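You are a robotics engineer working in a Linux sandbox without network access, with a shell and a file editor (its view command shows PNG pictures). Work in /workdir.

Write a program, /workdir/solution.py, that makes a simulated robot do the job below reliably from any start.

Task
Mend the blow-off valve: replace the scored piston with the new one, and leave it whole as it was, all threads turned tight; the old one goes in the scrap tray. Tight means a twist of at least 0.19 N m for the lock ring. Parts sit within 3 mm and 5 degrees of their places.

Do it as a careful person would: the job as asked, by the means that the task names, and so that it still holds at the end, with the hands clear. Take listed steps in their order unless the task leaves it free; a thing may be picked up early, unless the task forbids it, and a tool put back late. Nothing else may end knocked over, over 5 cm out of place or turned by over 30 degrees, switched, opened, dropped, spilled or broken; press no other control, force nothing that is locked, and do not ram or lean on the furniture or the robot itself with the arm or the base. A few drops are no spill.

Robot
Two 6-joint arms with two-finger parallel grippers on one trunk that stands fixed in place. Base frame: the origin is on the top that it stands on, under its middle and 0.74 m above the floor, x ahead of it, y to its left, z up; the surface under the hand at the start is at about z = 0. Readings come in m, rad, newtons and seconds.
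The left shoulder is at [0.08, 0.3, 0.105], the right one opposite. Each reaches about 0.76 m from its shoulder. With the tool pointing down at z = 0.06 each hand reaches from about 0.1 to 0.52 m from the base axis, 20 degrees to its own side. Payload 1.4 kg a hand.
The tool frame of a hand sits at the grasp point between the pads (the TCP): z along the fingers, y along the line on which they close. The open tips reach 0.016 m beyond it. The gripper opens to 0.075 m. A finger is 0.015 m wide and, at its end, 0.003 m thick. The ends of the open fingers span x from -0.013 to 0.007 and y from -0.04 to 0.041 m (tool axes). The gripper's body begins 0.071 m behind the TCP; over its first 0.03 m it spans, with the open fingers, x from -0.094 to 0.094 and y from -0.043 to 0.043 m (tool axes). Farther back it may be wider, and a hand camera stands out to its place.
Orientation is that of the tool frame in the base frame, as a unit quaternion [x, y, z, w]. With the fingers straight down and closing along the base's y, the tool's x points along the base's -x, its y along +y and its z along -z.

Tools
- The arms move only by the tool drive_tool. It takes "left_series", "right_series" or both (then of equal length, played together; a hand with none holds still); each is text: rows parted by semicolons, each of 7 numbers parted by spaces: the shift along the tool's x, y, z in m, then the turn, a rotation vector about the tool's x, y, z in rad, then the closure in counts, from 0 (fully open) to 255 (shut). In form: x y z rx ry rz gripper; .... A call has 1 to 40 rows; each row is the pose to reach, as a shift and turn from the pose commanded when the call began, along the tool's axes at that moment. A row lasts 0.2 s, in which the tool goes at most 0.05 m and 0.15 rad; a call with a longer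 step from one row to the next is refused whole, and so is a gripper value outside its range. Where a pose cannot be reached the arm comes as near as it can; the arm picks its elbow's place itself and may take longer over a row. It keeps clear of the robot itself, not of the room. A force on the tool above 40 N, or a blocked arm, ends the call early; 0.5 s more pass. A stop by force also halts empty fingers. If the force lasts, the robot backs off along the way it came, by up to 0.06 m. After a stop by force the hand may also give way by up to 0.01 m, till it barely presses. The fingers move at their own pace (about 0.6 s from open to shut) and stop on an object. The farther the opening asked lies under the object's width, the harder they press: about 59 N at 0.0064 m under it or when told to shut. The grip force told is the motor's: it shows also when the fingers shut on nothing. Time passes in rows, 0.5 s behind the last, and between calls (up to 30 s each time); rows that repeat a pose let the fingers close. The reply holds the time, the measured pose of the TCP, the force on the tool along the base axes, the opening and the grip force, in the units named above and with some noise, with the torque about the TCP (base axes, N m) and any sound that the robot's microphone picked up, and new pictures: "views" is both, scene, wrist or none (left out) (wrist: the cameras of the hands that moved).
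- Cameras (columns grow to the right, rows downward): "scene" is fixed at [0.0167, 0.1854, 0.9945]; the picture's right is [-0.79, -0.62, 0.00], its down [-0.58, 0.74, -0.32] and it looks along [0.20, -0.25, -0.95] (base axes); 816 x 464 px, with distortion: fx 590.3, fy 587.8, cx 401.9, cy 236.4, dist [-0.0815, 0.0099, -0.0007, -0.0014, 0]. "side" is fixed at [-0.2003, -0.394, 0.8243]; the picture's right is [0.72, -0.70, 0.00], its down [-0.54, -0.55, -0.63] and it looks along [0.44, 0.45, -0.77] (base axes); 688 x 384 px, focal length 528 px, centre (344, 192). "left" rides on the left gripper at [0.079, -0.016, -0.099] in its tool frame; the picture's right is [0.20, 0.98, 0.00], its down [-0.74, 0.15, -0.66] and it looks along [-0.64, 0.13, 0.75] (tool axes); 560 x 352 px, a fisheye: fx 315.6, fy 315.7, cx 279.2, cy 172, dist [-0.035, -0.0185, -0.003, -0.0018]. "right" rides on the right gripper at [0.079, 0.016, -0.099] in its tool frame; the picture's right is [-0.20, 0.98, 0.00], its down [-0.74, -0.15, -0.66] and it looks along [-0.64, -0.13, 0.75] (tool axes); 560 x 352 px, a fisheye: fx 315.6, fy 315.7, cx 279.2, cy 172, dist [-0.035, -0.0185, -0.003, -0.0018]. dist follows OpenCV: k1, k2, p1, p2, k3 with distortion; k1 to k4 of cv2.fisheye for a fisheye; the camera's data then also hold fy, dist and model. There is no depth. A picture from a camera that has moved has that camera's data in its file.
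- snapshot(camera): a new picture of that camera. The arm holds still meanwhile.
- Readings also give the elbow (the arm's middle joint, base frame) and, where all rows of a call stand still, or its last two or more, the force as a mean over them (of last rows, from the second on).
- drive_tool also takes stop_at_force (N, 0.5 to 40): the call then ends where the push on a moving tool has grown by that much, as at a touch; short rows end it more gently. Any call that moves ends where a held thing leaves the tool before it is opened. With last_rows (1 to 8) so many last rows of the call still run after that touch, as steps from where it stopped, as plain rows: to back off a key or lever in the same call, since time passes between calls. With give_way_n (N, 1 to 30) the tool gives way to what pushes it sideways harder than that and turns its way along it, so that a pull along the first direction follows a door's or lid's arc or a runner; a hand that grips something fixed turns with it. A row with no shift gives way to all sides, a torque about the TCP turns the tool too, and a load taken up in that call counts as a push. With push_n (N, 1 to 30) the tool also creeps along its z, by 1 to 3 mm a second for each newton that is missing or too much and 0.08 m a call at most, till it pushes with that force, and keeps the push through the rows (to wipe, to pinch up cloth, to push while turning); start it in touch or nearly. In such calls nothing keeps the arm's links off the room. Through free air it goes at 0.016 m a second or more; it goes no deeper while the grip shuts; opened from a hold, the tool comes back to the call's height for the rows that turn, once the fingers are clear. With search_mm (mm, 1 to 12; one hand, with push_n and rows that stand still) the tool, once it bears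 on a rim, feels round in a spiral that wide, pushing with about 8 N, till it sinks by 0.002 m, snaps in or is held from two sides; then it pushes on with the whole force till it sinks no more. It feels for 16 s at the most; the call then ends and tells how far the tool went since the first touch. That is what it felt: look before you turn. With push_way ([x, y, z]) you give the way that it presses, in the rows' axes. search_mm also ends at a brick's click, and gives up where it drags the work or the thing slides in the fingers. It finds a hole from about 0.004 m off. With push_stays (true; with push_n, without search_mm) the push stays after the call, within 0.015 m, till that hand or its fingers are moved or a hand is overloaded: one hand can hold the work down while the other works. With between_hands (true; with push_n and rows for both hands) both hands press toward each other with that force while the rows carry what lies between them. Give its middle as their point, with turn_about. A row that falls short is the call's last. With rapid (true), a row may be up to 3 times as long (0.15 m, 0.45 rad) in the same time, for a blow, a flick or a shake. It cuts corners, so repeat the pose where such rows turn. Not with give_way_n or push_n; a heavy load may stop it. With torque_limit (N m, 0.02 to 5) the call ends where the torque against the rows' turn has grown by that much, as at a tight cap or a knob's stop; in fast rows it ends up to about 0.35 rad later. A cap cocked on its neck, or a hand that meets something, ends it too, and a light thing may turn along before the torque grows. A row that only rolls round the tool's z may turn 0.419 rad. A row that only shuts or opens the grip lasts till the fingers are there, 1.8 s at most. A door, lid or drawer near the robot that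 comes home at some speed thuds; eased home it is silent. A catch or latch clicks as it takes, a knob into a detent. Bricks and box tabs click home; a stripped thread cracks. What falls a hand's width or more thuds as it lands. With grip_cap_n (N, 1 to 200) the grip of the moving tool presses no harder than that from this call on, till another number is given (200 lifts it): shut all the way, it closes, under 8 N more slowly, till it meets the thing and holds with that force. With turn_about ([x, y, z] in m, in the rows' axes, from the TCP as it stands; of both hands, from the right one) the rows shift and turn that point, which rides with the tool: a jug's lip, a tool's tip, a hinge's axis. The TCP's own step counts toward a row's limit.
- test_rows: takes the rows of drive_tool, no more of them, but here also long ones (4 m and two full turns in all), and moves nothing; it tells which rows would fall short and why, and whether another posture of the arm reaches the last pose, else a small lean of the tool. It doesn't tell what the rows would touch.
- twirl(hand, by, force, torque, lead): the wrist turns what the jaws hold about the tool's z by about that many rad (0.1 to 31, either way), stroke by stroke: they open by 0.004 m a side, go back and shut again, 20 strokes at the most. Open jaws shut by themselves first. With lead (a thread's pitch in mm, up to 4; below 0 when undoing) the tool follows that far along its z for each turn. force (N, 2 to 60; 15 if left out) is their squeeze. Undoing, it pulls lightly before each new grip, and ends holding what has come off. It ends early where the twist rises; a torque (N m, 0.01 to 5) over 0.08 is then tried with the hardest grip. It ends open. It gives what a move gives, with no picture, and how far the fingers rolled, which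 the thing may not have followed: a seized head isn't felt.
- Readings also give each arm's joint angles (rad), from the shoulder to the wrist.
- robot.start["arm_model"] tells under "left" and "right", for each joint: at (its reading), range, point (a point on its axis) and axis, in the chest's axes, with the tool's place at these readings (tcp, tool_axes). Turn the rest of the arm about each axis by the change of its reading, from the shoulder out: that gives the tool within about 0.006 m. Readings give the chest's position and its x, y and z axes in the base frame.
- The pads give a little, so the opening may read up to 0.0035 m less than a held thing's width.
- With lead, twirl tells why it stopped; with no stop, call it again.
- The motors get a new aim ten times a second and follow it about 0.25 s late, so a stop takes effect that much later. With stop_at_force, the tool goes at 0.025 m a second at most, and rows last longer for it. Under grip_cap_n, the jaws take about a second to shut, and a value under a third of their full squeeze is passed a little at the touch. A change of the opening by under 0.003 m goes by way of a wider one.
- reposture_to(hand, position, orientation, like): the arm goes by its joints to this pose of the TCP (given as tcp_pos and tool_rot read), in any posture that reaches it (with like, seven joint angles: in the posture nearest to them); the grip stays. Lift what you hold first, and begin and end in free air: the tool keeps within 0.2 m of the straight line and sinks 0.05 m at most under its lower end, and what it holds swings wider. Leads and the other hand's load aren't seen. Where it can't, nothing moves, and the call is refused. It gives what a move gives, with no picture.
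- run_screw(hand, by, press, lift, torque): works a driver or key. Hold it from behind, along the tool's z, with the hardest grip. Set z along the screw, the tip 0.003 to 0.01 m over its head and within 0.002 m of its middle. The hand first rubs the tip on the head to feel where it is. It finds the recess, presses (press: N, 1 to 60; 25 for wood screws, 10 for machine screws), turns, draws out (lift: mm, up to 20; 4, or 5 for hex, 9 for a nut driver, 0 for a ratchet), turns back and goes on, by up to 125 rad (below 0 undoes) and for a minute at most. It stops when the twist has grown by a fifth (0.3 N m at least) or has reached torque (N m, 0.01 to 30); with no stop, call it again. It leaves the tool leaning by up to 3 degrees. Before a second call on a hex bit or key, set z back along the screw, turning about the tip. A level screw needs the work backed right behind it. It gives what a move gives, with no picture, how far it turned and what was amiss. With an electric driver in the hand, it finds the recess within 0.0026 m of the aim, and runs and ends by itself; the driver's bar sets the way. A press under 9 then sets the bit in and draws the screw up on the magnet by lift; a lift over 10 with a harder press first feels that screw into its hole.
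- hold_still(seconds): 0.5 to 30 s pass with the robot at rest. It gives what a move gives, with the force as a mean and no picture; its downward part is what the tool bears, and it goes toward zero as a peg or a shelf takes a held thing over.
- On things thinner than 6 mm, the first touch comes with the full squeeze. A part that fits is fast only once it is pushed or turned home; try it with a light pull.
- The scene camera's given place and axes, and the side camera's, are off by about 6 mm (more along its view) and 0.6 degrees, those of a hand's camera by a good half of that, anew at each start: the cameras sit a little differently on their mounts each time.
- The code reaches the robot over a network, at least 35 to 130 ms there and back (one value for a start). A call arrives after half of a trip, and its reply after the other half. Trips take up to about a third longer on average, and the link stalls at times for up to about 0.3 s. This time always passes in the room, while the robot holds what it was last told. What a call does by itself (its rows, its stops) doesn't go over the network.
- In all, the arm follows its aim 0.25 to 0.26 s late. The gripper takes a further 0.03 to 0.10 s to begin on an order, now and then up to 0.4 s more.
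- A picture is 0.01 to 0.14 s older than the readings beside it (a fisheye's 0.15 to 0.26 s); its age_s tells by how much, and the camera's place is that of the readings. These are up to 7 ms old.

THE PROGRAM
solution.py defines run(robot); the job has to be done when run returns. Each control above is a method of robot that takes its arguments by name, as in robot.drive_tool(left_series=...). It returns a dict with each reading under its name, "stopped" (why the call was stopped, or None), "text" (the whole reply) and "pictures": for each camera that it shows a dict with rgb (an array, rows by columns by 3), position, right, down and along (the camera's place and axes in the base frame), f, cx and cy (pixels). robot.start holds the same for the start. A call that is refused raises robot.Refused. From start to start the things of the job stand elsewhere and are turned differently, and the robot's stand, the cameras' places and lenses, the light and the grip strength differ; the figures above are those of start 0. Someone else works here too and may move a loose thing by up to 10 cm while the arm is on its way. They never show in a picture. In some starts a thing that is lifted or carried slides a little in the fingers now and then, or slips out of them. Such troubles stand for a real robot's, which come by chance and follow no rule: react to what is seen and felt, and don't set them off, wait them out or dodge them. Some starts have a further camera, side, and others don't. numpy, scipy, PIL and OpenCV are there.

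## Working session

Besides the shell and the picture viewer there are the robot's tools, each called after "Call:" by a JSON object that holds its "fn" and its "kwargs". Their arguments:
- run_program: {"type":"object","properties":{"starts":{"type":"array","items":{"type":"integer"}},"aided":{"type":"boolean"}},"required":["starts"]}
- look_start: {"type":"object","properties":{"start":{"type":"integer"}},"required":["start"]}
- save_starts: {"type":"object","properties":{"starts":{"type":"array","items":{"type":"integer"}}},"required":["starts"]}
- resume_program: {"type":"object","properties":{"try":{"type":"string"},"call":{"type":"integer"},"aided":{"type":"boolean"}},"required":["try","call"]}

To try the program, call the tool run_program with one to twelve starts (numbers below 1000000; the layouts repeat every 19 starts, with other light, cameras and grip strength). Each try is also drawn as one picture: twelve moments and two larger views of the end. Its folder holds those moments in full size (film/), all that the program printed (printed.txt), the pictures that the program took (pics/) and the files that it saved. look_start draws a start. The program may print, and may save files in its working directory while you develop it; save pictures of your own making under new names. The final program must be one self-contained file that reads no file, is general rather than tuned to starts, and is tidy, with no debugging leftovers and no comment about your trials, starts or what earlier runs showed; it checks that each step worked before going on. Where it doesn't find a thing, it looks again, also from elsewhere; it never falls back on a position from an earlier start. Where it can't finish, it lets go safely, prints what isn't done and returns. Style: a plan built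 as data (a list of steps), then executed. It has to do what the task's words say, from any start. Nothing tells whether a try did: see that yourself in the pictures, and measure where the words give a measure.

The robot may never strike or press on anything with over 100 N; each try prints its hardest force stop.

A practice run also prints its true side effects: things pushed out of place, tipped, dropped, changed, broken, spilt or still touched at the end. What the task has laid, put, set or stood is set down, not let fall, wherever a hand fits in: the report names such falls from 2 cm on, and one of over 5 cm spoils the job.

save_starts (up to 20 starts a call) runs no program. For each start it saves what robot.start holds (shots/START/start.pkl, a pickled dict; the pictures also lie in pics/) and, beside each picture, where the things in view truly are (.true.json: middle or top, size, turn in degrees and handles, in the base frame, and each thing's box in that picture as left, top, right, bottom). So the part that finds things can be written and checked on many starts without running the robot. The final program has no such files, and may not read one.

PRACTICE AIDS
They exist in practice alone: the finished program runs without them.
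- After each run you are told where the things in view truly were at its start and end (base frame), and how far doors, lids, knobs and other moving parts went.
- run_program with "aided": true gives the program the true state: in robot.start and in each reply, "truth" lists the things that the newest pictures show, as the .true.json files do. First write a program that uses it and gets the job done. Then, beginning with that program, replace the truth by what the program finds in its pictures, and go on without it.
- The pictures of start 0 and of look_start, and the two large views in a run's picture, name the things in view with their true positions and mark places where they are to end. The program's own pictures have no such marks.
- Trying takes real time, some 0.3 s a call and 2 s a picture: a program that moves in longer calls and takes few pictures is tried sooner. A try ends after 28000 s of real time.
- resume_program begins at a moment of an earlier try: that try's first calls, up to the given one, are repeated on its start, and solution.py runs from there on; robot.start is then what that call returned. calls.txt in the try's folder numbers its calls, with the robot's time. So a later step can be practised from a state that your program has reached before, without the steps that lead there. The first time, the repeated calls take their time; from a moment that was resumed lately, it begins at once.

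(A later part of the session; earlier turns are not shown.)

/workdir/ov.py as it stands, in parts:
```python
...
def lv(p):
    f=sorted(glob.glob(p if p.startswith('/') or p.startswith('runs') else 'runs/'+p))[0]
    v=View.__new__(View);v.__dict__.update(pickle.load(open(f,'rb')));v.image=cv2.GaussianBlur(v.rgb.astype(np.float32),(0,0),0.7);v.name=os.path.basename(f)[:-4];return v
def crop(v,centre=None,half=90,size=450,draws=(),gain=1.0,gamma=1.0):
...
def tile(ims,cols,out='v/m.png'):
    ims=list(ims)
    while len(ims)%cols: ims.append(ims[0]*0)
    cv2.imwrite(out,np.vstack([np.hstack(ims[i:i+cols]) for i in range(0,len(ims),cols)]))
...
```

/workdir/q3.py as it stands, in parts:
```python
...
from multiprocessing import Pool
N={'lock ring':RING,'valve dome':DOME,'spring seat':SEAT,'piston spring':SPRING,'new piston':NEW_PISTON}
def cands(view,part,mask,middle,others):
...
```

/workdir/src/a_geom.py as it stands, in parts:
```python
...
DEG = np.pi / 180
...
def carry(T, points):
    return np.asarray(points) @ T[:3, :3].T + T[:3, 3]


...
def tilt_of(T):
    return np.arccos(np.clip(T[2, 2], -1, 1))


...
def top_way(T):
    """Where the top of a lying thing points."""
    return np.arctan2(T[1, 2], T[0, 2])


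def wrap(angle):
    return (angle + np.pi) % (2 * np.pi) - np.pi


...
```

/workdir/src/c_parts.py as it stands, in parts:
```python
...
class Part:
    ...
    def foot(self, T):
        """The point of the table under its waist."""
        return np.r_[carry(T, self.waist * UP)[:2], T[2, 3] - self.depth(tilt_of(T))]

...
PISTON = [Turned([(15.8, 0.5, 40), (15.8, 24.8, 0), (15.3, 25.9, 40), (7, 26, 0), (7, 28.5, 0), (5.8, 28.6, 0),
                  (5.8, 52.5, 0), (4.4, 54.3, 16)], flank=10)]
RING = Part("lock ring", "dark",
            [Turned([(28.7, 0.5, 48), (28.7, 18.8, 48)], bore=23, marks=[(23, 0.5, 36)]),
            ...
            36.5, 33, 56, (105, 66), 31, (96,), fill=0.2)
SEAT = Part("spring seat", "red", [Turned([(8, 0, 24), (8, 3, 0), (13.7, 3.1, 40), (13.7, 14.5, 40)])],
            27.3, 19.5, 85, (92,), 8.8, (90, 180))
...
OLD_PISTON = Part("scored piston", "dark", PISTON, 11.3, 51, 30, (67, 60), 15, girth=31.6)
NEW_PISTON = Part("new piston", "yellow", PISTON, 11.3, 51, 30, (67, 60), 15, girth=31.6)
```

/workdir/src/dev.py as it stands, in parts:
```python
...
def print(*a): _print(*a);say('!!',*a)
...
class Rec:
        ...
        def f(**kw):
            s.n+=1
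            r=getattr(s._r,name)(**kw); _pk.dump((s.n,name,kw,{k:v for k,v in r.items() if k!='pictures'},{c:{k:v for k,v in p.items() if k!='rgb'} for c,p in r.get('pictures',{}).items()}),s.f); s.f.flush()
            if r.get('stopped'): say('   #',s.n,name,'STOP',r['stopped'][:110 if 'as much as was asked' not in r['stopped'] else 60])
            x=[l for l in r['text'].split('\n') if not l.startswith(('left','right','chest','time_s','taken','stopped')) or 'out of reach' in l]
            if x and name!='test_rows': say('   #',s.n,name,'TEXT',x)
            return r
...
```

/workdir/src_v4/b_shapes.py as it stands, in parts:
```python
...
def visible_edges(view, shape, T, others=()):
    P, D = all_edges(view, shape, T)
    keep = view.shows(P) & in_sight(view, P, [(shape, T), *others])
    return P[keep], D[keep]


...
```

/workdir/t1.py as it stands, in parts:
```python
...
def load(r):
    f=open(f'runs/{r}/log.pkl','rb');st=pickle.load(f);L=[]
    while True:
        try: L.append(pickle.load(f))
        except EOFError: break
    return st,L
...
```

```bash
cd /workdir; cat > q4.py <<'E'
from ov import *
R=pickle.load(open('q3.pkl','rb'))
for cam in 'l_r_','scene':
  for name in 'lock ring','valve dome','spring seat','piston spring','new piston':
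    print('==',cam,name)
    for f,n,t,C,ar,*tt in R:
        if n!=name or (('scene' in f or 'side' in f)!=(cam=='scene')): continue
        if C is None: print(f[5:],'no blob');continue
        s=''
        for tilt in sorted({c[0] for c in C}):
            cs=sorted([c for c in C if c[0]==tilt],key=lambda c:-(c[2]+0.5*(c[3]-c[4])))
            b=cs[0];s+=' | %3d %.2f c%.2f s%.2f'%(tilt,b[2],b[3],b[4])
            if 0<tilt<170:
                s+=' r%d w%4.0f'%(b[1],top_way(b[5])/DEG)
                if 60<t['tilt']<120:
                    o=[c for c in cs if abs(wrap(top_way(c[5])-top_way(b[5])))>1][0];s+=' (next %.2f c%.2f w%4.0f)'%(o[2],o[3],top_way(o[5])/DEG)
        print(f[5:].replace('views/','').replace('.pkl','').replace('start',''),'T%3.0f y%4.0f a%.2f'%(t['tilt'],t['yaw'] if t['tilt']>10 else 0,ar),s)
E
python3 q4.py
```

```text
== l_r_ lock ring
019_31/0217_l_ T  0 y   0 a1.03  |   0 0.73 c0.97 s0.16 |  90 0.42 c0.93 s0.19 r1 w -65 | 180 0.58 c0.98 s0.16
019_31/0236_l_ T 90 y  -3 a0.91  |   0 0.42 c0.86 s0.22 |  90 0.64 c0.99 s0.21 r1 w  87 (next 0.61 c0.99 w -93) | 180 0.42 c0.87 s0.22
019_31/0238_l_ T 90 y  -3 a0.60  |   0 0.24 c0.56 s0.12 |  90 0.74 c0.98 s0.07 r1 w  86 (next 0.72 c0.98 w -94) | 180 0.23 c0.48 s0.13
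019_31/0240_l_ T 90 y  -3 a0.93  |   0 0.36 c0.88 s0.22 |  90 0.65 c0.98 s0.21 r1 w  87 (next 0.58 c0.98 w -93) | 180 0.45 c0.85 s0.25
019_31/0242_l_ T 90 y  -3 a0.84  |   0 0.42 c0.81 s0.21 |  90 0.67 c0.98 s0.00 r0 w  87 (next 0.62 c0.98 w -93) | 180 0.37 c0.79 s0.19
019_31/0392_l_ T 90 y  -3 a0.99  |   0 0.45 c0.86 s0.52 |  90 0.70 c0.87 s0.24 r1 w  87 (next 0.60 c0.87 w -93) | 180 0.41 c0.87 s0.38
019_31/0411_l_ T180 y -12 a0.84  |   0 0.54 c0.76 s0.27 |  90 0.38 c0.64 s0.23 r6 w-150 | 180 0.70 c0.77 s0.26
019_31/0413_l_ T180 y -12 a0.82  |   0 0.62 c0.82 s0.00 |  90 0.40 c0.70 s0.27 r3 w-180 | 180 0.73 c0.82 s0.00
019_31/0415_l_ T180 y -12 a0.86  |   0 0.56 c0.77 s0.22 |  90 0.45 c0.71 s0.37 r2 w  88 | 180 0.69 c0.78 s0.27
019_31/0417_l_ T180 y -12 a0.79  |   0 0.43 c0.78 s0.05 |  90 0.34 c0.67 s0.26 r3 w -28 | 180 0.76 c0.80 s0.00
018_21/0083_r_ T  0 y   0 a0.88  |   0 0.81 c0.87 s0.00 |  90 0.38 c0.75 s0.41 r2 w  30 | 180 0.58 c0.87 s0.00
018_21/0282_r_ T  0 y   0 a0.89  |   0 0.81 c0.88 s0.00 |  90 0.28 c0.78 s0.26 r0 w-147 | 180 0.56 c0.88 s0.00
018_23/0091_l_ T  0 y   0 a0.83  |   0 0.79 c0.81 s0.00 |  90 0.39 c0.69 s0.43 r4 w -32 | 180 0.56 c0.81 s0.00
018_23/0290_l_ T  0 y   0 a0.84  |   0 0.78 c0.83 s0.00 |  90 0.30 c0.68 s0.23 r8 w 175 | 180 0.59 c0.83 s0.00
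018_26/0089_l_ T  0 y   0 a0.97  |   0 0.68 c0.95 s0.02 |  90 0.26 c0.84 s0.28 r3 w -58 | 180 0.50 c0.95 s0.02
018_26/0281_l_ T  0 y   0 a0.99  |   0 0.66 c0.97 s0.07 |  90 0.28 c0.89 s0.26 r0 w 148 | 180 0.48 c0.97 s0.07
018_27/0088_l_ T  0 y   0 a0.86  |   0 0.76 c0.84 s0.00 |  90 0.41 c0.71 s0.40 r2 w -32 | 180 0.64 c0.84 s0.00
018_27/0263_l_ T  0 y   0 a0.87  |   0 0.74 c0.86 s0.00 |  90 0.41 c0.71 s0.30 r5 w 154 | 180 0.60 c0.86 s0.00
018_28/0086_r_ T  0 y   0 a0.89  |   0 0.80 c0.86 s0.00 |  90 0.32 c0.75 s0.27 r0 w  60 | 180 0.61 c0.86 s0.00
018_28/0291_r_ T  0 y   0 a0.90  |   0 0.79 c0.89 s0.00 |  90 0.37 c0.73 s0.29 r4 w -92 | 180 0.62 c0.89 s0.00
018_28/0300_l_ T  0 y   0 a0.84  |   0 0.81 c0.82 s0.06 |  90 0.25 c0.70 s0.20 r6 w-120 | 180 0.52 c0.82 s0.06
018_28/0316_l_ T  0 y   0 a0.86  |   0 0.76 c0.83 s0.07 |  90 0.32 c0.73 s0.28 r0 w -58 | 180 0.53 c0.83 s0.07
018_28/0322_r_ T  0 y   0 a0.80  |   0 0.79 c0.80 s0.00 |  90 0.37 c0.64 s0.28 r5 w-153 | 180 0.59 c0.80 s0.00
018_31/0089_l_ T  0 y   0 a0.95  |   0 0.76 c0.91 s0.02 |  90 0.39 c0.79 s0.42 r1 w 121 | 180 0.58 c0.91 s0.01
018_32/0087_l_ T  0 y   0 a0.91  |   0 0.77 c0.91 s0.00 |  90 0.35 c0.80 s0.28 r1 w-178 | 180 0.56 c0.92 s0.00
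018_32/0279_l_ T  0 y   0 a0.91  |   0 0.77 c0.91 s0.00 |  90 0.32 c0.75 s0.28 r2 w -32 | 180 0.55 c0.91 s0.00
018_34/0091_l_ T  0 y   0 a0.92  |   0 0.79 c0.92 s0.00 |  90 0.34 c0.79 s0.38 r0 w 180 | 180 0.54 c0.92 s0.00
018_34/0278_l_ T  0 y   0 a0.91  |   0 0.80 c0.93 s0.00 |  90 0.31 c0.77 s0.29 r0 w-179 | 180 0.53 c0.93 s0.00
018_38/0088_r_ T  0 y   0 a0.80  |   0 0.81 c0.79 s0.00 |  90 0.38 c0.65 s0.29 r4 w-180 | 180 0.61 c0.79 s0.00
018_38/0291_r_ T  0 y   0 a0.83  |   0 0.79 c0.82 s0.00 |  90 0.35 c0.70 s0.29 r5 w   1 | 180 0.58 c0.83 s0.00
018_39/0095_l_ T  0 y   0 a0.98  |   0 0.77 c0.98 s0.00 |  90 0.34 c0.84 s0.34 r5 w-120 | 180 0.59 c0.98 s0.01
018_39/0290_l_ T  0 y   0 a0.98  |   0 0.74 c0.98 s0.00 |  90 0.36 c0.83 s0.29 r1 w  29 | 180 0.55 c0.99 s0.00
018_41/0090_l_ T  0 y   0 a0.88  |   0 0.72 c0.85 s0.03 |  90 0.39 c0.75 s0.27 r1 w -57 | 180 0.59 c0.85 s0.04
018_41/0288_l_ T  0 y   0 a0.85  |   0 0.72 c0.85 s0.01 |  90 0.37 c0.75 s0.27 r3 w 150 | 180 0.58 c0.85 s0.01
018_56/0085_l_ T  0 y   0 a0.93  |   0 0.80 c0.91 s0.02 |  90 0.43 c0.80 s0.38 r1 w-150 | 180 0.61 c0.91 s0.02
018_56/0267_l_ T  0 y   0 a0.93  |   0 0.83 c0.93 s0.01 |  90 0.40 c0.79 s0.32 r3 w-179 | 180 0.63 c0.92 s0.02
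== l_r_ valve dome
019_31/0280_l_ T  0 y   0 a0.31  |   0 0.78 c0.45 s0.00 |  96 0.51 c0.41 s0.01 r9 w -19
019_31/0299_l_ T 96 y 175 a0.64  |   0 0.34 c0.53 s0.23 |  96 0.60 c0.62 s0.00 r0 w -92 (next 0.42 c0.60 w  90)
019_31/0301_l_ T 96 y 175 a0.70  |   0 0.24 c0.58 s0.17 |  96 0.54 c0.69 s0.00 r0 w -88 (next 0.41 c0.63 w  87)
019_31/0303_l_ T 96 y 175 a0.67  |   0 0.31 c0.48 s0.17 |  96 0.69 c0.66 s0.00 r1 w -88 (next 0.49 c0.54 w  85)
019_31/0305_l_ T 96 y 175 a0.63  |   0 0.40 c0.60 s0.15 |  96 0.70 c0.62 s0.00 r0 w -88 (next 0.44 c0.60 w  91)
018_21/0105_r_ T  0 y   0 a0.48  |   0 0.80 c0.70 s0.00 |  96 0.43 c0.56 s0.12 r11 w -27
018_21/0258_r_ T  0 y   0 a0.47  |   0 0.79 c0.69 s0.00 |  96 0.54 c0.57 s0.10 r9 w   1
018_23/0109_l_ T  0 y   0 a0.50  |   0 0.71 c0.72 s0.00 |  96 0.31 c0.59 s0.04 r5 w -26
018_23/0260_l_ T  0 y   0 a0.46  |   0 0.72 c0.64 s0.00 |  96 0.40 c0.56 s0.06 r8 w -25
018_26/0107_l_ T  0 y   0 a0.48  |   0 0.67 c0.70 s0.00 |  96 0.32 c0.56 s0.06 r11 w  32
018_26/0251_l_ T  0 y   0 a0.45  |   0 0.69 c0.62 s0.00 |  96 0.41 c0.52 s0.11 r9 w  -2
018_27/0106_l_ T  0 y   0 a0.47  |   0 0.71 c0.65 s0.00 |  96 0.40 c0.55 s0.10 r9 w  -1
018_27/0236_l_ T  0 y   0 a0.46  |   0 0.72 c0.64 s0.00 |  96 0.46 c0.56 s0.08 r10 w  -3
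018_28/0106_r_ T  0 y   0 a0.50  |   0 0.74 c0.62 s0.00 |  96 0.39 c0.54 s0.07 r8 w  34
018_28/0261_r_ T  0 y   0 a0.46  |   0 0.76 c0.59 s0.00 |  96 0.42 c0.52 s0.05 r8 w  34
018_31/0110_l_ T  0 y   0 a0.50  |   0 0.70 c0.66 s0.00 |  96 0.38 c0.54 s0.07 r11 w  -2
018_32/0106_l_ T  0 y   0 a0.51  |   0 0.73 c0.67 s0.00 |  96 0.40 c0.55 s0.03 r9 w   3
018_32/0251_l_ T  0 y   0 a0.48  |   0 0.76 c0.64 s0.00 |  96 0.45 c0.54 s0.10 r11 w  28
018_34/0110_l_ T  0 y   0 a0.76  |   0 0.69 c0.78 s0.00 |  96 0.41 c0.68 s0.10 r0 w   4
018_34/0252_l_ T  0 y   0 a0.48  |   0 0.73 c0.73 s0.00 |  96 0.43 c0.63 s0.03 r11 w -27
018_38/0106_r_ T  0 y   0 a0.44  |   0 0.80 c0.62 s0.00 |  96 0.47 c0.53 s0.05 r11 w -30
018_38/0265_r_ T  0 y   0 a0.44  |   0 0.79 c0.62 s0.00 |  96 0.51 c0.54 s0.05 r9 w  -1
018_39/0113_l_ T  0 y   0 a0.52  |   0 0.75 c0.74 s0.00 |  96 0.48 c0.62 s0.11 r9 w   1
018_39/0209_l_ T  0 y   0 a0.92  |   0 0.79 c0.95 s0.00 |  96 0.41 c0.81 s0.06 r0 w -57
018_39/0261_l_ T  0 y   0 a0.44  |   0 0.72 c0.63 s0.00 |  96 0.48 c0.56 s0.09 r10 w  -3
018_41/0110_l_ T  0 y   0 a0.72  |   0 0.70 c0.74 s0.00 |  96 0.37 c0.66 s0.06 r0 w -26
018_41/0260_l_ T  0 y   0 a0.47  |   0 0.66 c0.67 s0.00 |  96 0.44 c0.59 s0.09 r10 w -34
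018_56/0102_l_ T  0 y   0 a0.50  |   0 0.69 c0.66 s0.00 |  96 0.36 c0.56 s0.11 r10 w -57
018_56/0237_l_ T  0 y   0 a0.47  |   0 0.74 c0.62 s0.00 |  96 0.43 c0.54 s0.05 r9 w -33
== l_r_ spring seat
019_31/0183_l_ T  0 y   0 a0.91  |   0 0.81 c0.92 s0.00 |  90 0.53 c0.95 s0.02 r0 w  99 | 180 0.65 c0.92 s0.00
019_31/0206_l_ T 90 y -26 a0.70  |   0 0.59 c0.69 s0.00 |  90 0.84 c0.84 s0.00 r0 w-116 (next 0.79 c0.83 w  64) | 180 0.51 c0.71 s0.00
019_31/0208_l_ T 90 y -26 a0.58  |   0 0.41 c0.56 s0.01 |  90 0.78 c0.93 s0.00 r0 w  64 (next 0.67 c0.85 w-116) | 180 0.43 c0.52 s0.09
019_31/0210_l_ T 90 y -26 a0.70  |   0 0.56 c0.71 s0.00 |  90 0.83 c0.88 s0.00 r0 w-116 (next 0.79 c0.86 w  64) | 180 0.55 c0.71 s0.00
019_31/0212_l_ T 90 y -26 a0.69  |   0 0.55 c0.67 s0.00 |  90 0.83 c0.83 s0.00 r0 w  64 (next 0.76 c0.82 w-116) | 180 0.49 c0.69 s0.00
019_31/0340_l_ T 90 y -26 a0.70  |   0 0.59 c0.65 s0.00 |  90 0.82 c0.82 s0.00 r0 w  64 (next 0.74 c0.81 w-116) | 180 0.52 c0.67 s0.00
019_31/0382_l_ T180 y   6 a0.87  |   0 0.86 c0.87 s0.00 |  90 0.56 c0.91 s0.00 r2 w 111 | 180 0.79 c0.87 s0.00
019_31/0384_l_ T180 y   6 a0.92  |   0 0.87 c0.92 s0.00 |  90 0.55 c0.96 s0.09 r0 w -36 | 180 0.79 c0.92 s0.00
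019_31/0386_l_ T180 y   6 a0.93  |   0 0.86 c0.93 s0.00 |  90 0.55 c0.96 s0.13 r0 w  28 | 180 0.78 c0.94 s0.00
019_31/0388_l_ T180 y   6 a0.95  |   0 0.84 c0.93 s0.00 |  90 0.56 c0.98 s0.12 r0 w-118 | 180 0.81 c0.93 s0.00
018_21/0123_r_ T  0 y   0 a0.98  |   0 0.83 c0.96 s0.00 |  90 0.52 c0.97 s0.25 r0 w -27 | 180 0.66 c0.96 s0.00
018_21/0231_r_ T  0 y   0 a0.95  |   0 0.85 c0.95 s0.00 |  90 0.57 c0.97 s0.17 r0 w -31 | 180 0.71 c0.96 s0.00
018_23/0128_l_ T  0 y   0 a0.96  |   0 0.85 c0.96 s0.00 |  90 0.58 c0.97 s0.21 r1 w -23 | 180 0.69 c0.96 s0.00
018_23/0234_l_ T  0 y   0 a0.95  |   0 0.85 c0.95 s0.00 |  90 0.58 c0.97 s0.16 r0 w  -6 | 180 0.69 c0.96 s0.00
018_26/0130_l_ T  0 y   0 a0.97  |   0 0.81 c0.97 s0.00 |  90 0.53 c0.98 s0.25 r1 w  -2 | 180 0.65 c0.97 s0.00
018_26/0225_l_ T  0 y   0 a0.95  |   0 0.82 c0.95 s0.00 |  90 0.55 c0.98 s0.13 r1 w   5 | 180 0.67 c0.96 s0.00
018_27/0123_l_ T  0 y   0 a1.00  |   0 0.85 c0.96 s0.00 |  90 0.55 c0.98 s0.22 r0 w -59 | 180 0.69 c0.97 s0.00
018_27/0213_l_ T  0 y   0 a0.98  |   0 0.86 c0.96 s0.00 |  90 0.59 c0.97 s0.15 r0 w -56 | 180 0.70 c0.96 s0.00
018_28/0124_r_ T  0 y   0 a0.98  |   0 0.85 c0.96 s0.00 |  90 0.52 c0.98 s0.23 r0 w  31 | 180 0.68 c0.96 s0.00
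018_28/0239_r_ T  0 y   0 a0.97  |   0 0.86 c0.96 s0.00 |  90 0.59 c0.98 s0.17 r0 w  27 | 180 0.71 c0.96 s0.00
018_31/0127_l_ T  0 y   0 a1.00  |   0 0.84 c0.97 s0.00 |  90 0.56 c0.98 s0.28 r1 w -31 | 180 0.72 c0.97 s0.00
018_32/0134_l_ T  0 y   0 a0.97  |   0 0.82 c0.96 s0.00 |  90 0.52 c0.98 s0.25 r1 w -32 | 180 0.65 c0.97 s0.00
018_32/0225_l_ T  0 y   0 a0.96  |   0 0.82 c0.96 s0.00 |  90 0.56 c0.98 s0.19 r1 w -28 | 180 0.68 c0.96 s0.00
018_34/0128_l_ T  0 y   0 a0.98  |   0 0.84 c0.96 s0.00 |  90 0.52 c0.95 s0.23 r5 w 140 | 180 0.69 c0.96 s0.00
018_34/0229_l_ T  0 y   0 a0.96  |   0 0.83 c0.96 s0.00 |  90 0.54 c0.98 s0.15 r0 w   0 | 180 0.68 c0.96 s0.00
018_38/0124_r_ T  0 y   0 a0.97  |   0 0.84 c0.95 s0.00 |  90 0.55 c0.97 s0.25 r1 w  37 | 180 0.65 c0.96 s0.00
018_38/0242_r_ T  0 y   0 a0.93  |   0 0.86 c0.94 s0.00 |  90 0.52 c0.96 s0.15 r0 w  55 | 180 0.67 c0.95 s0.00
018_39/0131_l_ T  0 y   0 a0.93  |   0 0.84 c0.95 s0.00 |  90 0.57 c0.97 s0.19 r3 w  10 | 180 0.69 c0.96 s0.00
018_39/0239_l_ T  0 y   0 a0.93  |   0 0.83 c0.95 s0.00 |  90 0.55 c0.97 s0.17 r2 w   5 | 180 0.70 c0.96 s0.00
018_41/0128_l_ T  0 y   0 a0.96  |   0 0.82 c0.97 s0.00 |  90 0.56 c0.98 s0.20 r0 w  -3 | 180 0.67 c0.97 s0.00
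018_41/0238_l_ T  0 y   0 a0.95  |   0 0.82 c0.95 s0.00 |  90 0.57 c0.98 s0.13 r0 w   1 | 180 0.67 c0.96 s0.00
018_56/0120_l_ T  0 y   0 a0.96  |   0 0.85 c0.96 s0.00 |  90 0.53 c0.98 s0.24 r3 w -40 | 180 0.68 c0.97 s0.00
018_56/0211_l_ T  0 y   0 a0.96  |   0 0.85 c0.95 s0.00 |  90 0.58 c0.96 s0.20 r1 w 119 | 180 0.66 c0.96 s0.00
== l_r_ piston spring
019_31/0245_l_ T  0 y   0 a1.04  |   0 0.84 c0.99 s0.00 |  90 0.51 c0.91 s0.08 r0 w 152
019_31/0270_l_ T 90 y-155 a1.08  |   0 0.63 c0.95 s0.08 |  90 0.82 c0.98 s0.00 r1 w -65 (next 0.79 c0.99 w 115)
019_31/0272_l_ T 90 y-155 a1.16  |   0 0.59 c0.90 s0.23 |  90 0.80 c0.99 s0.00 r1 w -65 (next 0.76 c0.98 w 115)
019_31/0274_l_ T 90 y-155 a1.03  |   0 0.55 c0.74 s0.24 |  90 0.79 c0.93 s0.00 r1 w 115 (next 0.78 c0.97 w -64)
019_31/0276_l_ T 90 y-155 a1.02  |   0 0.59 c0.74 s0.29 |  90 0.77 c0.91 s0.00 r1 w -64 (next 0.75 c0.90 w 115)
018_21/0141_r_ T  0 y   0 a0.98  |   0 0.84 c0.93 s0.00 |  90 0.52 c0.86 s0.07 r1 w-119
018_21/0207_r_ T  0 y   0 a0.99  |   0 0.82 c0.94 s0.00 |  90 0.52 c0.86 s0.06 r1 w-117
018_23/0145_l_ T  0 y   0 a1.01  |   0 0.85 c0.96 s0.00 |  90 0.52 c0.90 s0.10 r1 w 148
018_23/0207_l_ T  0 y   0 a1.03  |   0 0.85 c0.98 s0.00 |  90 0.49 c0.91 s0.07 r1 w 144
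018_26/0148_l_ T  0 y   0 a1.07  |   0 0.84 c0.97 s0.01 |  90 0.49 c0.91 s0.12 r0 w 116
018_26/0202_l_ T  0 y   0 a1.08  |   0 0.83 c0.99 s0.00 |  90 0.49 c0.93 s0.07 r1 w -62
018_27/0143_l_ T  0 y   0 a0.99  |   0 0.83 c0.95 s0.00 |  90 0.47 c0.84 s0.06 r0 w -29
018_27/0190_l_ T  0 y   0 a1.04  |   0 0.84 c1.00 s0.00 |  90 0.48 c0.92 s0.05 r1 w-176
018_28/0142_r_ T  0 y   0 a0.92  |   0 0.78 c0.90 s0.00 |  90 0.49 c0.83 s0.04 r1 w 150
018_28/0215_r_ T  0 y   0 a0.94  |   0 0.83 c0.94 s0.00 |  90 0.48 c0.87 s0.02 r0 w -29
018_31/0144_l_ T  0 y   0 a1.01  |   0 0.85 c0.97 s0.00 |  90 0.54 c0.89 s0.10 r0 w 120
018_32/0153_l_ T  0 y   0 a1.00  |   0 0.84 c0.96 s0.00 |  90 0.62 c0.74 s0.28 r9 w-148
018_32/0202_l_ T  0 y   0 a1.00  |   0 0.83 c0.97 s0.00 |  90 0.49 c0.84 s0.03 r1 w -57
018_34/0145_l_ T  0 y   0 a1.00  |   0 0.81 c0.97 s0.00 |  90 0.47 c0.88 s0.08 r1 w 147
018_34/0204_l_ T  0 y   0 a1.03  |   0 0.84 c1.00 s0.00 |  90 0.51 c0.91 s0.02 r1 w 150
018_38/0142_r_ T  0 y   0 a0.96  |   0 0.83 c0.93 s0.00 |  90 0.54 c0.85 s0.08 r0 w-123
018_38/0213_r_ T  0 y   0 a0.98  |   0 0.82 c0.95 s0.00 |  90 0.52 c0.87 s0.02 r0 w-117
018_39/0149_l_ T  0 y   0 a0.92  |   0 0.85 c0.89 s0.00 |  90 0.47 c0.80 s0.10 r0 w 120
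018_39/0209_l_ T  0 y   0 a0.96  |   0 0.83 c0.93 s0.00 |  90 0.47 c0.84 s0.08 r0 w 120
018_41/0145_l_ T  0 y   0 a1.03  |   0 0.82 c0.98 s0.00 |  90 0.43 c0.89 s0.09 r3 w 141
018_41/0212_l_ T  0 y   0 a1.03  |   0 0.82 c1.00 s0.00 |  90 0.59 c0.77 s0.27 r9 w-148
018_56/0138_l_ T  0 y   0 a0.95  |   0 0.82 c0.93 s0.00 |  90 0.48 c0.84 s0.08 r0 w 124
018_56/0183_l_ T  0 y   0 a0.94  |   0 0.83 c0.92 s0.00 |  90 0.50 c0.84 s0.00 r1 w 114
== l_r_ new piston
019_31/0308_l_ T  0 y   0 a0.71  |   0 0.80 c0.88 s0.00 |  90 0.56 c0.82 s0.00 r0 w  28
019_31/0327_l_ T 90 y 163 a0.99  |   0 0.56 c0.86 s0.10 |  90 0.65 c0.83 s0.05 r0 w  68 (next 0.56 c0.67 w-110)
019_31/0329_l_ T 90 y 163 a0.88  |   0 0.39 c0.65 s0.08 |  90 0.80 c0.83 s0.00 r0 w  74 (next 0.38 c0.58 w -31)
019_31/0331_l_ T 90 y 163 a0.99  |   0 0.46 c0.83 s0.12 |  90 0.57 c0.81 s0.10 r0 w  66 (next 0.53 c0.67 w-110)
019_31/0333_l_ T 90 y 163 a1.01  |   0 0.47 c0.55 s0.24 |  90 0.79 c0.85 s0.00 r0 w  72 (next 0.36 c0.65 w  -9)
018_21/0170_r_ T  0 y   0 a0.91  |   0 0.78 c0.91 s0.00 |  90 0.49 c0.79 s0.00 r0 w  61
018_23/0178_l_ T  0 y   0 a0.91  |   0 0.75 c0.92 s0.00 |  90 0.47 c0.79 s0.01 r0 w -26
018_26/0171_l_ T  0 y   0 a0.93  |   0 0.68 c0.94 s0.00 |  90 0.40 c0.80 s0.01 r0 w  -3
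018_27/0164_l_ T  0 y   0 a0.92  |   0 0.74 c0.92 s0.00 |  90 0.49 c0.80 s0.00 r0 w -32
018_28/0175_l_ T  0 y   0 a0.90  |   0 0.67 c0.90 s0.00 |  90 0.38 c0.76 s0.00 r0 w -30
018_31/0180_l_ T  0 y   0 a0.81  |   0 0.75 c0.91 s0.00 |  90 0.47 c0.77 s0.00 r0 w  -3
018_31/0197_l_ T 90 y 170 a0.92  |   0 0.46 c0.71 s0.08 |  90 0.57 c0.72 s0.17 r0 w  81 (next 0.38 c0.66 w -56)
018_31/0202_l_ T 90 y 170 a0.95  |   0 0.42 c0.72 s0.08 |  90 0.49 c0.69 s0.18 r0 w  85 (next 0.34 c0.62 w   4)
018_31/0207_l_ T 90 y 170 a0.93  |   0 0.40 c0.71 s0.08 |  90 0.59 c0.73 s0.17 r0 w  80 (next 0.34 c0.61 w -30)
018_31/0212_l_ T 90 y 170 a0.94  |   0 0.47 c0.73 s0.11 |  90 0.58 c0.74 s0.17 r0 w  80 (next 0.35 c0.61 w -30)
018_31/0217_l_ T 90 y 170 a0.93  |   0 0.43 c0.71 s0.08 |  90 0.54 c0.72 s0.18 r0 w  81 (next 0.35 c0.61 w -31)
018_32/0175_l_ T  0 y   0 a0.92  |   0 0.74 c0.91 s0.00 |  90 0.38 c0.79 s0.00 r0 w -67
018_34/0174_l_ T  0 y   0 a0.91  |   0 0.67 c0.90 s0.00 |  90 0.41 c0.78 s0.00 r0 w -24
018_38/0176_l_ T  0 y   0 a0.92  |   0 0.66 c0.92 s0.00 |  90 0.40 c0.78 s0.00 r0 w -33
018_39/0178_l_ T  0 y   0 a0.90  |   0 0.73 c0.90 s0.00 |  90 0.45 c0.76 s0.00 r0 w  -1
018_41/0180_l_ T  0 y   0 a0.92  |   0 0.61 c0.91 s0.00 |  90 0.44 c0.80 s0.00 r0 w  -3
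018_56/0158_l_ T  0 y   0 a0.91  |   0 0.74 c0.91 s0.00 |  90 0.43 c0.79 s0.00 r0 w  -2
== scene lock ring
019_31/0335_scene T 90 y  -3 a0.83  |   0 0.49 c0.81 s0.00 |  90 0.65 c0.99 s0.03 r1 w  86 (next 0.58 c0.99 w -93) | 180 0.45 c0.81 s0.00
019_31/0336_side T 90 y  -3 a0.92  |   0 0.63 c0.85 s0.00 |  90 0.75 c0.86 s0.00 r1 w  88 (next 0.70 c0.84 w -88) | 180 0.64 c0.83 s0.02
019_31/0419_scene T180 y -12 a1.12  |   0 0.59 c0.94 s0.09 |  90 0.56 c0.98 s0.29 r1 w-121 | 180 0.65 c1.00 s0.01
019_31/0420_side T180 y -12 a0.97  |   0 0.73 c0.97 s0.00 |  90 0.67 c0.87 s0.00 r4 w  70 | 180 0.78 c0.95 s0.00
018_28/0296_scene T  0 y   0 a0.77  |   0 0.82 c0.76 s0.00 |  90 0.54 c0.58 s0.29 r3 w -94 | 180 0.67 c0.75 s0.00
018_31/0194_scene T  0 y   0 a0.83  |   0 0.84 c0.80 s0.00 |  90 0.66 c0.72 s0.45 r0 w 176 | 180 0.66 c0.80 s0.00
018_31/0199_scene T  0 y   0 a0.83  |   0 0.84 c0.80 s0.00 |  90 0.66 c0.72 s0.43 r0 w 176 | 180 0.67 c0.80 s0.00
018_31/0204_scene T  0 y   0 a0.83  |   0 0.84 c0.80 s0.00 |  90 0.63 c0.72 s0.43 r0 w 177 | 180 0.66 c0.80 s0.00
018_31/0209_scene T  0 y   0 a0.83  |   0 0.84 c0.80 s0.00 |  90 0.65 c0.72 s0.43 r2 w 177 | 180 0.67 c0.80 s0.00
018_31/0214_scene T  0 y   0 a0.83  |   0 0.84 c0.80 s0.00 |  90 0.66 c0.73 s0.44 r3 w 177 | 180 0.66 c0.81 s0.00
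== scene valve dome
019_31/0335_scene T 96 y 175 a0.73  |   0 0.43 c0.69 s0.01 |  96 0.61 c0.63 s0.00 r1 w -87 (next 0.59 c0.61 w  97)
019_31/0336_side T 96 y 175 a0.56  |   0 0.61 c0.50 s0.02 |  96 0.76 c0.56 s0.00 r3 w -87 (next 0.73 c0.57 w  86)
019_31/0419_scene T 96 y 175 a0.71  |   0 0.45 c0.48 s0.17 |  96 0.61 c0.62 s0.00 r1 w -88 (next 0.53 c0.58 w 121)
019_31/0420_side T 96 y 175 a0.52  |   0 0.61 c0.43 s0.02 |  96 0.75 c0.55 s0.00 r1 w  85 (next 0.75 c0.52 w -86)
018_31/0194_scene T  0 y   0 a0.63  |   0 0.75 c0.67 s0.00 |  96 0.53 c0.54 s0.00 r3 w  57
018_31/0199_scene T  0 y   0 a0.63  |   0 0.74 c0.66 s0.00 |  96 0.52 c0.53 s0.01 r3 w  58
018_31/0204_scene T  0 y   0 a0.63  |   0 0.75 c0.67 s0.00 |  96 0.56 c0.52 s0.01 r3 w  60
018_31/0209_scene T  0 y   0 a0.63  |   0 0.74 c0.66 s0.00 |  96 0.55 c0.52 s0.00 r3 w  60
018_31/0214_scene T  0 y   0 a0.63  |   0 0.74 c0.66 s0.00 |  96 0.55 c0.54 s0.00 r3 w  54
== scene spring seat
019_31/0335_scene T 90 y -26 a0.58  |   0 0.64 c0.59 s0.00 |  90 0.84 c0.76 s0.00 r3 w-117 (next 0.82 c0.76 w  63) | 180 0.65 c0.60 s0.00
019_31/0336_side T 90 y -26 a0.52  |   0 0.79 c0.50 s0.00 |  90 0.83 c0.53 s0.00 r6 w -98 (next 0.77 c0.58 w-164) | 180 0.76 c0.51 s0.00
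019_31/0419_scene T180 y   6 a0.95  |   0 0.86 c0.94 s0.00 |  90 0.63 c0.98 s0.03 r1 w -94 | 180 0.80 c0.93 s0.00
019_31/0420_side T180 y   6 a0.75  |   0 0.87 c0.75 s0.00 |  90 0.77 c0.82 s0.00 r1 w-175 | 180 0.78 c0.77 s0.00
018_31/0194_scene T  0 y   0 a0.95  |   0 0.85 c0.95 s0.00 |  90 0.66 c0.91 s0.19 r11 w 149 | 180 0.68 c0.93 s0.00
018_31/0199_scene T  0 y   0 a0.95  |   0 0.84 c0.95 s0.00 |  90 0.70 c0.92 s0.17 r8 w-178 | 180 0.68 c0.95 s0.00
018_31/0204_scene T  0 y   0 a0.95  |   0 0.84 c0.95 s0.00 |  90 0.61 c0.95 s0.11 r3 w-118 | 180 0.67 c0.94 s0.00
018_31/0209_scene T  0 y   0 a0.95  |   0 0.84 c0.95 s0.00 |  90 0.70 c0.92 s0.18 r8 w 179 | 180 0.67 c0.94 s0.00
018_31/0214_scene T  0 y   0 a0.95  |   0 0.84 c0.95 s0.00 |  90 0.70 c0.91 s0.17 r8 w-179 | 180 0.68 c0.93 s0.00
== scene piston spring
019_31/0335_scene T 90 y-155 a1.25  |   0 0.74 c0.88 s0.16 |  90 0.84 c0.90 s0.00 r1 w -64 (next 0.84 c0.90 w 116)
019_31/0336_side T 90 y-155 a0.82  |   0 0.77 c0.58 s0.09 |  90 0.87 c0.79 s0.00 r1 w 114 (next 0.86 c0.78 w -66)
019_31/0419_scene T 90 y-155 a1.29  |   0 0.74 c0.89 s0.16 |  90 0.83 c0.90 s0.00 r1 w -64 (next 0.82 c0.90 w 116)
019_31/0420_side T 90 y-155 a0.82  |   0 0.75 c0.60 s0.07 |  90 0.86 c0.81 s0.00 r3 w 116 (next 0.85 c0.80 w -65)
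018_31/0194_scene T  0 y   0 a0.77  |   0 0.82 c0.77 s0.00 |  90 0.66 c0.56 s0.00 r1 w-172
018_31/0199_scene T  0 y   0 a0.77  |   0 0.83 c0.77 s0.00 |  90 0.64 c0.56 s0.00 r1 w-172
018_31/0204_scene T  0 y   0 a0.77  |   0 0.83 c0.77 s0.00 |  90 0.65 c0.55 s0.00 r1 w-171
018_31/0209_scene T  0 y   0 a0.77  |   0 0.83 c0.77 s0.00 |  90 0.65 c0.56 s0.00 r1 w-173
018_31/0214_scene T  0 y   0 a0.77  |   0 0.83 c0.77 s0.00 |  90 0.65 c0.56 s0.00 r1 w-173
== scene new piston
019_31/0335_scene T 90 y 163 a0.92  |   0 0.57 c0.76 s0.08 |  90 0.64 c0.61 s0.07 r0 w  63 (next 0.62 c0.60 w-110)
019_31/0336_side T 90 y 163 a0.69  |   0 0.64 c0.66 s0.01 |  90 0.77 c0.72 s0.00 r0 w  61 (next 0.76 c0.66 w-115)
019_31/0419_scene T 90 y 163 a0.97  |   0 0.58 c0.76 s0.09 |  90 0.76 c0.76 s0.00 r0 w  66 (next 0.57 c0.61 w-106)
019_31/0420_side T 90 y 163 a0.72  |   0 0.64 c0.67 s0.01 |  90 0.85 c0.77 s0.00 r0 w  71 (next 0.76 c0.66 w-101)
018_21/0005_scene T  0 y   0 a0.83  |   0 0.84 c0.84 s0.00 |  90 0.50 c0.64 s0.00 r5 w -29
018_21/0006_scene T  0 y   0 a0.85  |   0 0.84 c0.84 s0.00 |  90 0.50 c0.65 s0.00 r2 w -28
018_23/0005_scene T  0 y   0 a0.80  |   0 0.82 c0.80 s0.00 |  90 0.52 c0.64 s0.00 r0 w  53
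018_23/0006_scene T  0 y   0 a0.80  |   0 0.82 c0.80 s0.00 |  90 0.50 c0.63 s0.00 r3 w  33
018_26/0005_scene T  0 y   0 a0.82  |   0 0.82 c0.82 s0.00 |  90 0.65 c0.70 s0.00 r0 w  48
018_26/0006_scene T  0 y   0 a0.81  |   0 0.83 c0.82 s0.00 |  90 0.55 c0.71 s0.00 r0 w  56
018_27/0005_scene T  0 y   0 a0.84  |   0 0.81 c0.86 s0.00 |  90 0.51 c0.65 s0.00 r0 w  -3
018_27/0006_scene T  0 y   0 a0.84  |   0 0.80 c0.85 s0.00 |  90 0.49 c0.65 s0.00 r2 w  -3
018_28/0005_scene T  0 y   0 a0.87  |   0 0.81 c0.87 s0.00 |  90 0.50 c0.67 s0.00 r8 w -62
018_28/0006_scene T  0 y   0 a0.87  |   0 0.81 c0.88 s0.00 |  90 0.51 c0.65 s0.00 r4 w -27
018_31/0005_scene T  0 y   0 a0.78  |   0 0.84 c0.80 s0.00 |  90 0.53 c0.64 s0.00 r1 w  51
018_31/0006_scene T  0 y   0 a0.77  |   0 0.84 c0.80 s0.00 |  90 0.52 c0.65 s0.00 r1 w  51
018_31/0194_scene T 90 y 170 a0.53  |   0 0.62 c0.66 s0.06 |  90 0.74 c0.64 s0.00 r3 w  73 (next 0.60 c0.53 w-104)
018_31/0199_scene T 90 y 170 a0.53  |   0 0.61 c0.64 s0.07 |  90 0.74 c0.64 s0.01 r3 w  72 (next 0.59 c0.53 w -99)
018_31/0204_scene T 90 y 170 a0.54  |   0 0.62 c0.67 s0.06 |  90 0.74 c0.65 s0.01 r2 w  72 (next 0.58 c0.54 w -99)
018_31/0209_scene T 90 y 170 a0.54  |   0 0.63 c0.66 s0.06 |  90 0.74 c0.64 s0.00 r3 w  73 (next 0.59 c0.53 w -98)
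018_31/0214_scene T 90 y 170 a0.53  |   0 0.61 c0.64 s0.07 |  90 0.74 c0.64 s0.00 r3 w  73 (next 0.58 c0.54 w -99)
018_32/0005_scene T  0 y   0 a0.96  |   0 0.84 c0.94 s0.00 |  90 0.56 c0.64 s0.00 r0 w 155
018_32/0006_scene T  0 y   0 a0.95  |   0 0.84 c0.94 s0.00 |  90 0.56 c0.64 s0.00 r0 w 158
018_34/0005_scene T  0 y   0 a0.87  |   0 0.79 c0.86 s0.00 |  90 0.65 c0.64 s0.00 r0 w  25
018_34/0006_scene T  0 y   0 a0.87  |   0 0.80 c0.85 s0.00 |  90 0.57 c0.65 s0.00 r5 w -17
018_38/0005_scene T  0 y   0 a0.84  |   0 0.83 c0.84 s0.00 |  90 0.60 c0.63 s0.00 r8 w -28
018_38/0006_scene T  0 y   0 a0.85  |   0 0.83 c0.86 s0.00 |  90 0.60 c0.65 s0.00 r5 w 157
018_39/0005_scene T  0 y   0 a0.83  |   0 0.82 c0.83 s0.00 |  90 0.58 c0.62 s0.00 r11 w -24
018_39/0006_scene T  0 y   0 a0.82  |   0 0.82 c0.82 s0.00 |  90 0.57 c0.62 s0.00 r9 w -23
018_41/0005_scene T  0 y   0 a0.80  |   0 0.82 c0.82 s0.00 |  90 0.63 c0.69 s0.00 r0 w  52
018_41/0006_scene T  0 y   0 a0.80  |   0 0.82 c0.82 s0.00 |  90 0.62 c0.69 s0.00 r0 w  53
018_56/0005_scene T  0 y   0 a0.82  |   0 0.82 c0.84 s0.00 |  90 0.55 c0.65 s0.00 r0 w  31
018_56/0006_scene T  0 y   0 a0.81  |   0 0.83 c0.83 s0.00 |  90 0.56 c0.65 s0.00 r0 w  30
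```

```bash
cd /workdir; cat > q5.py <<'E'
from ov import *
R=pickle.load(open('q3.pkl','rb'))
ims=[]
for f,n,t,C,ar,*tt in R:
    if n=='new piston' and t['tilt']>60 and '_l_' in f and len(ims)<8:
        v=lv(f);b=max([c for c in C if c[0]==90],key=lambda c:c[2]+0.5*(c[3]-c[4]));T=b[5]
        print(v.name,NEW_PISTON.foot(T)*1e3,t['centre'],t['tilt'],tilt_of(T)/DEG)
        ims.append(crop(v,carry(T,[0,0,.025]),half=55,size=450,draws=[(visible_edges(v,PISTON,T)[0],(255,0,255))]))
tile(ims,4)
E
python3 q5.py
```

```text
0327_l_ [384.3  216.17  -2.51] [0.383, 0.228, 0.016] 90 90.01286177323229
0329_l_ [385.45 217.63  -4.89] [0.383, 0.228, 0.016] 90 89.08925328160531
0331_l_ [384.88 215.4   -2.64] [0.383, 0.228, 0.016] 90 89.9632969240362
0333_l_ [384.76 217.11  -3.09] [0.383, 0.228, 0.016] 90 89.83711639146227
0197_l_ [400.75 195.24  -2.37] [0.399, 0.212, 0.016] 90 89.95844696895914
0202_l_ [401.43 194.36   0.04] [0.399, 0.212, 0.016] 90 89.92664288056024
0207_l_ [400.44 195.19  -2.76] [0.399, 0.212, 0.016] 90 89.83539080335188
0212_l_ [401.25 194.78  -3.49] [0.399, 0.212, 0.016] 90 89.95780055445138
```

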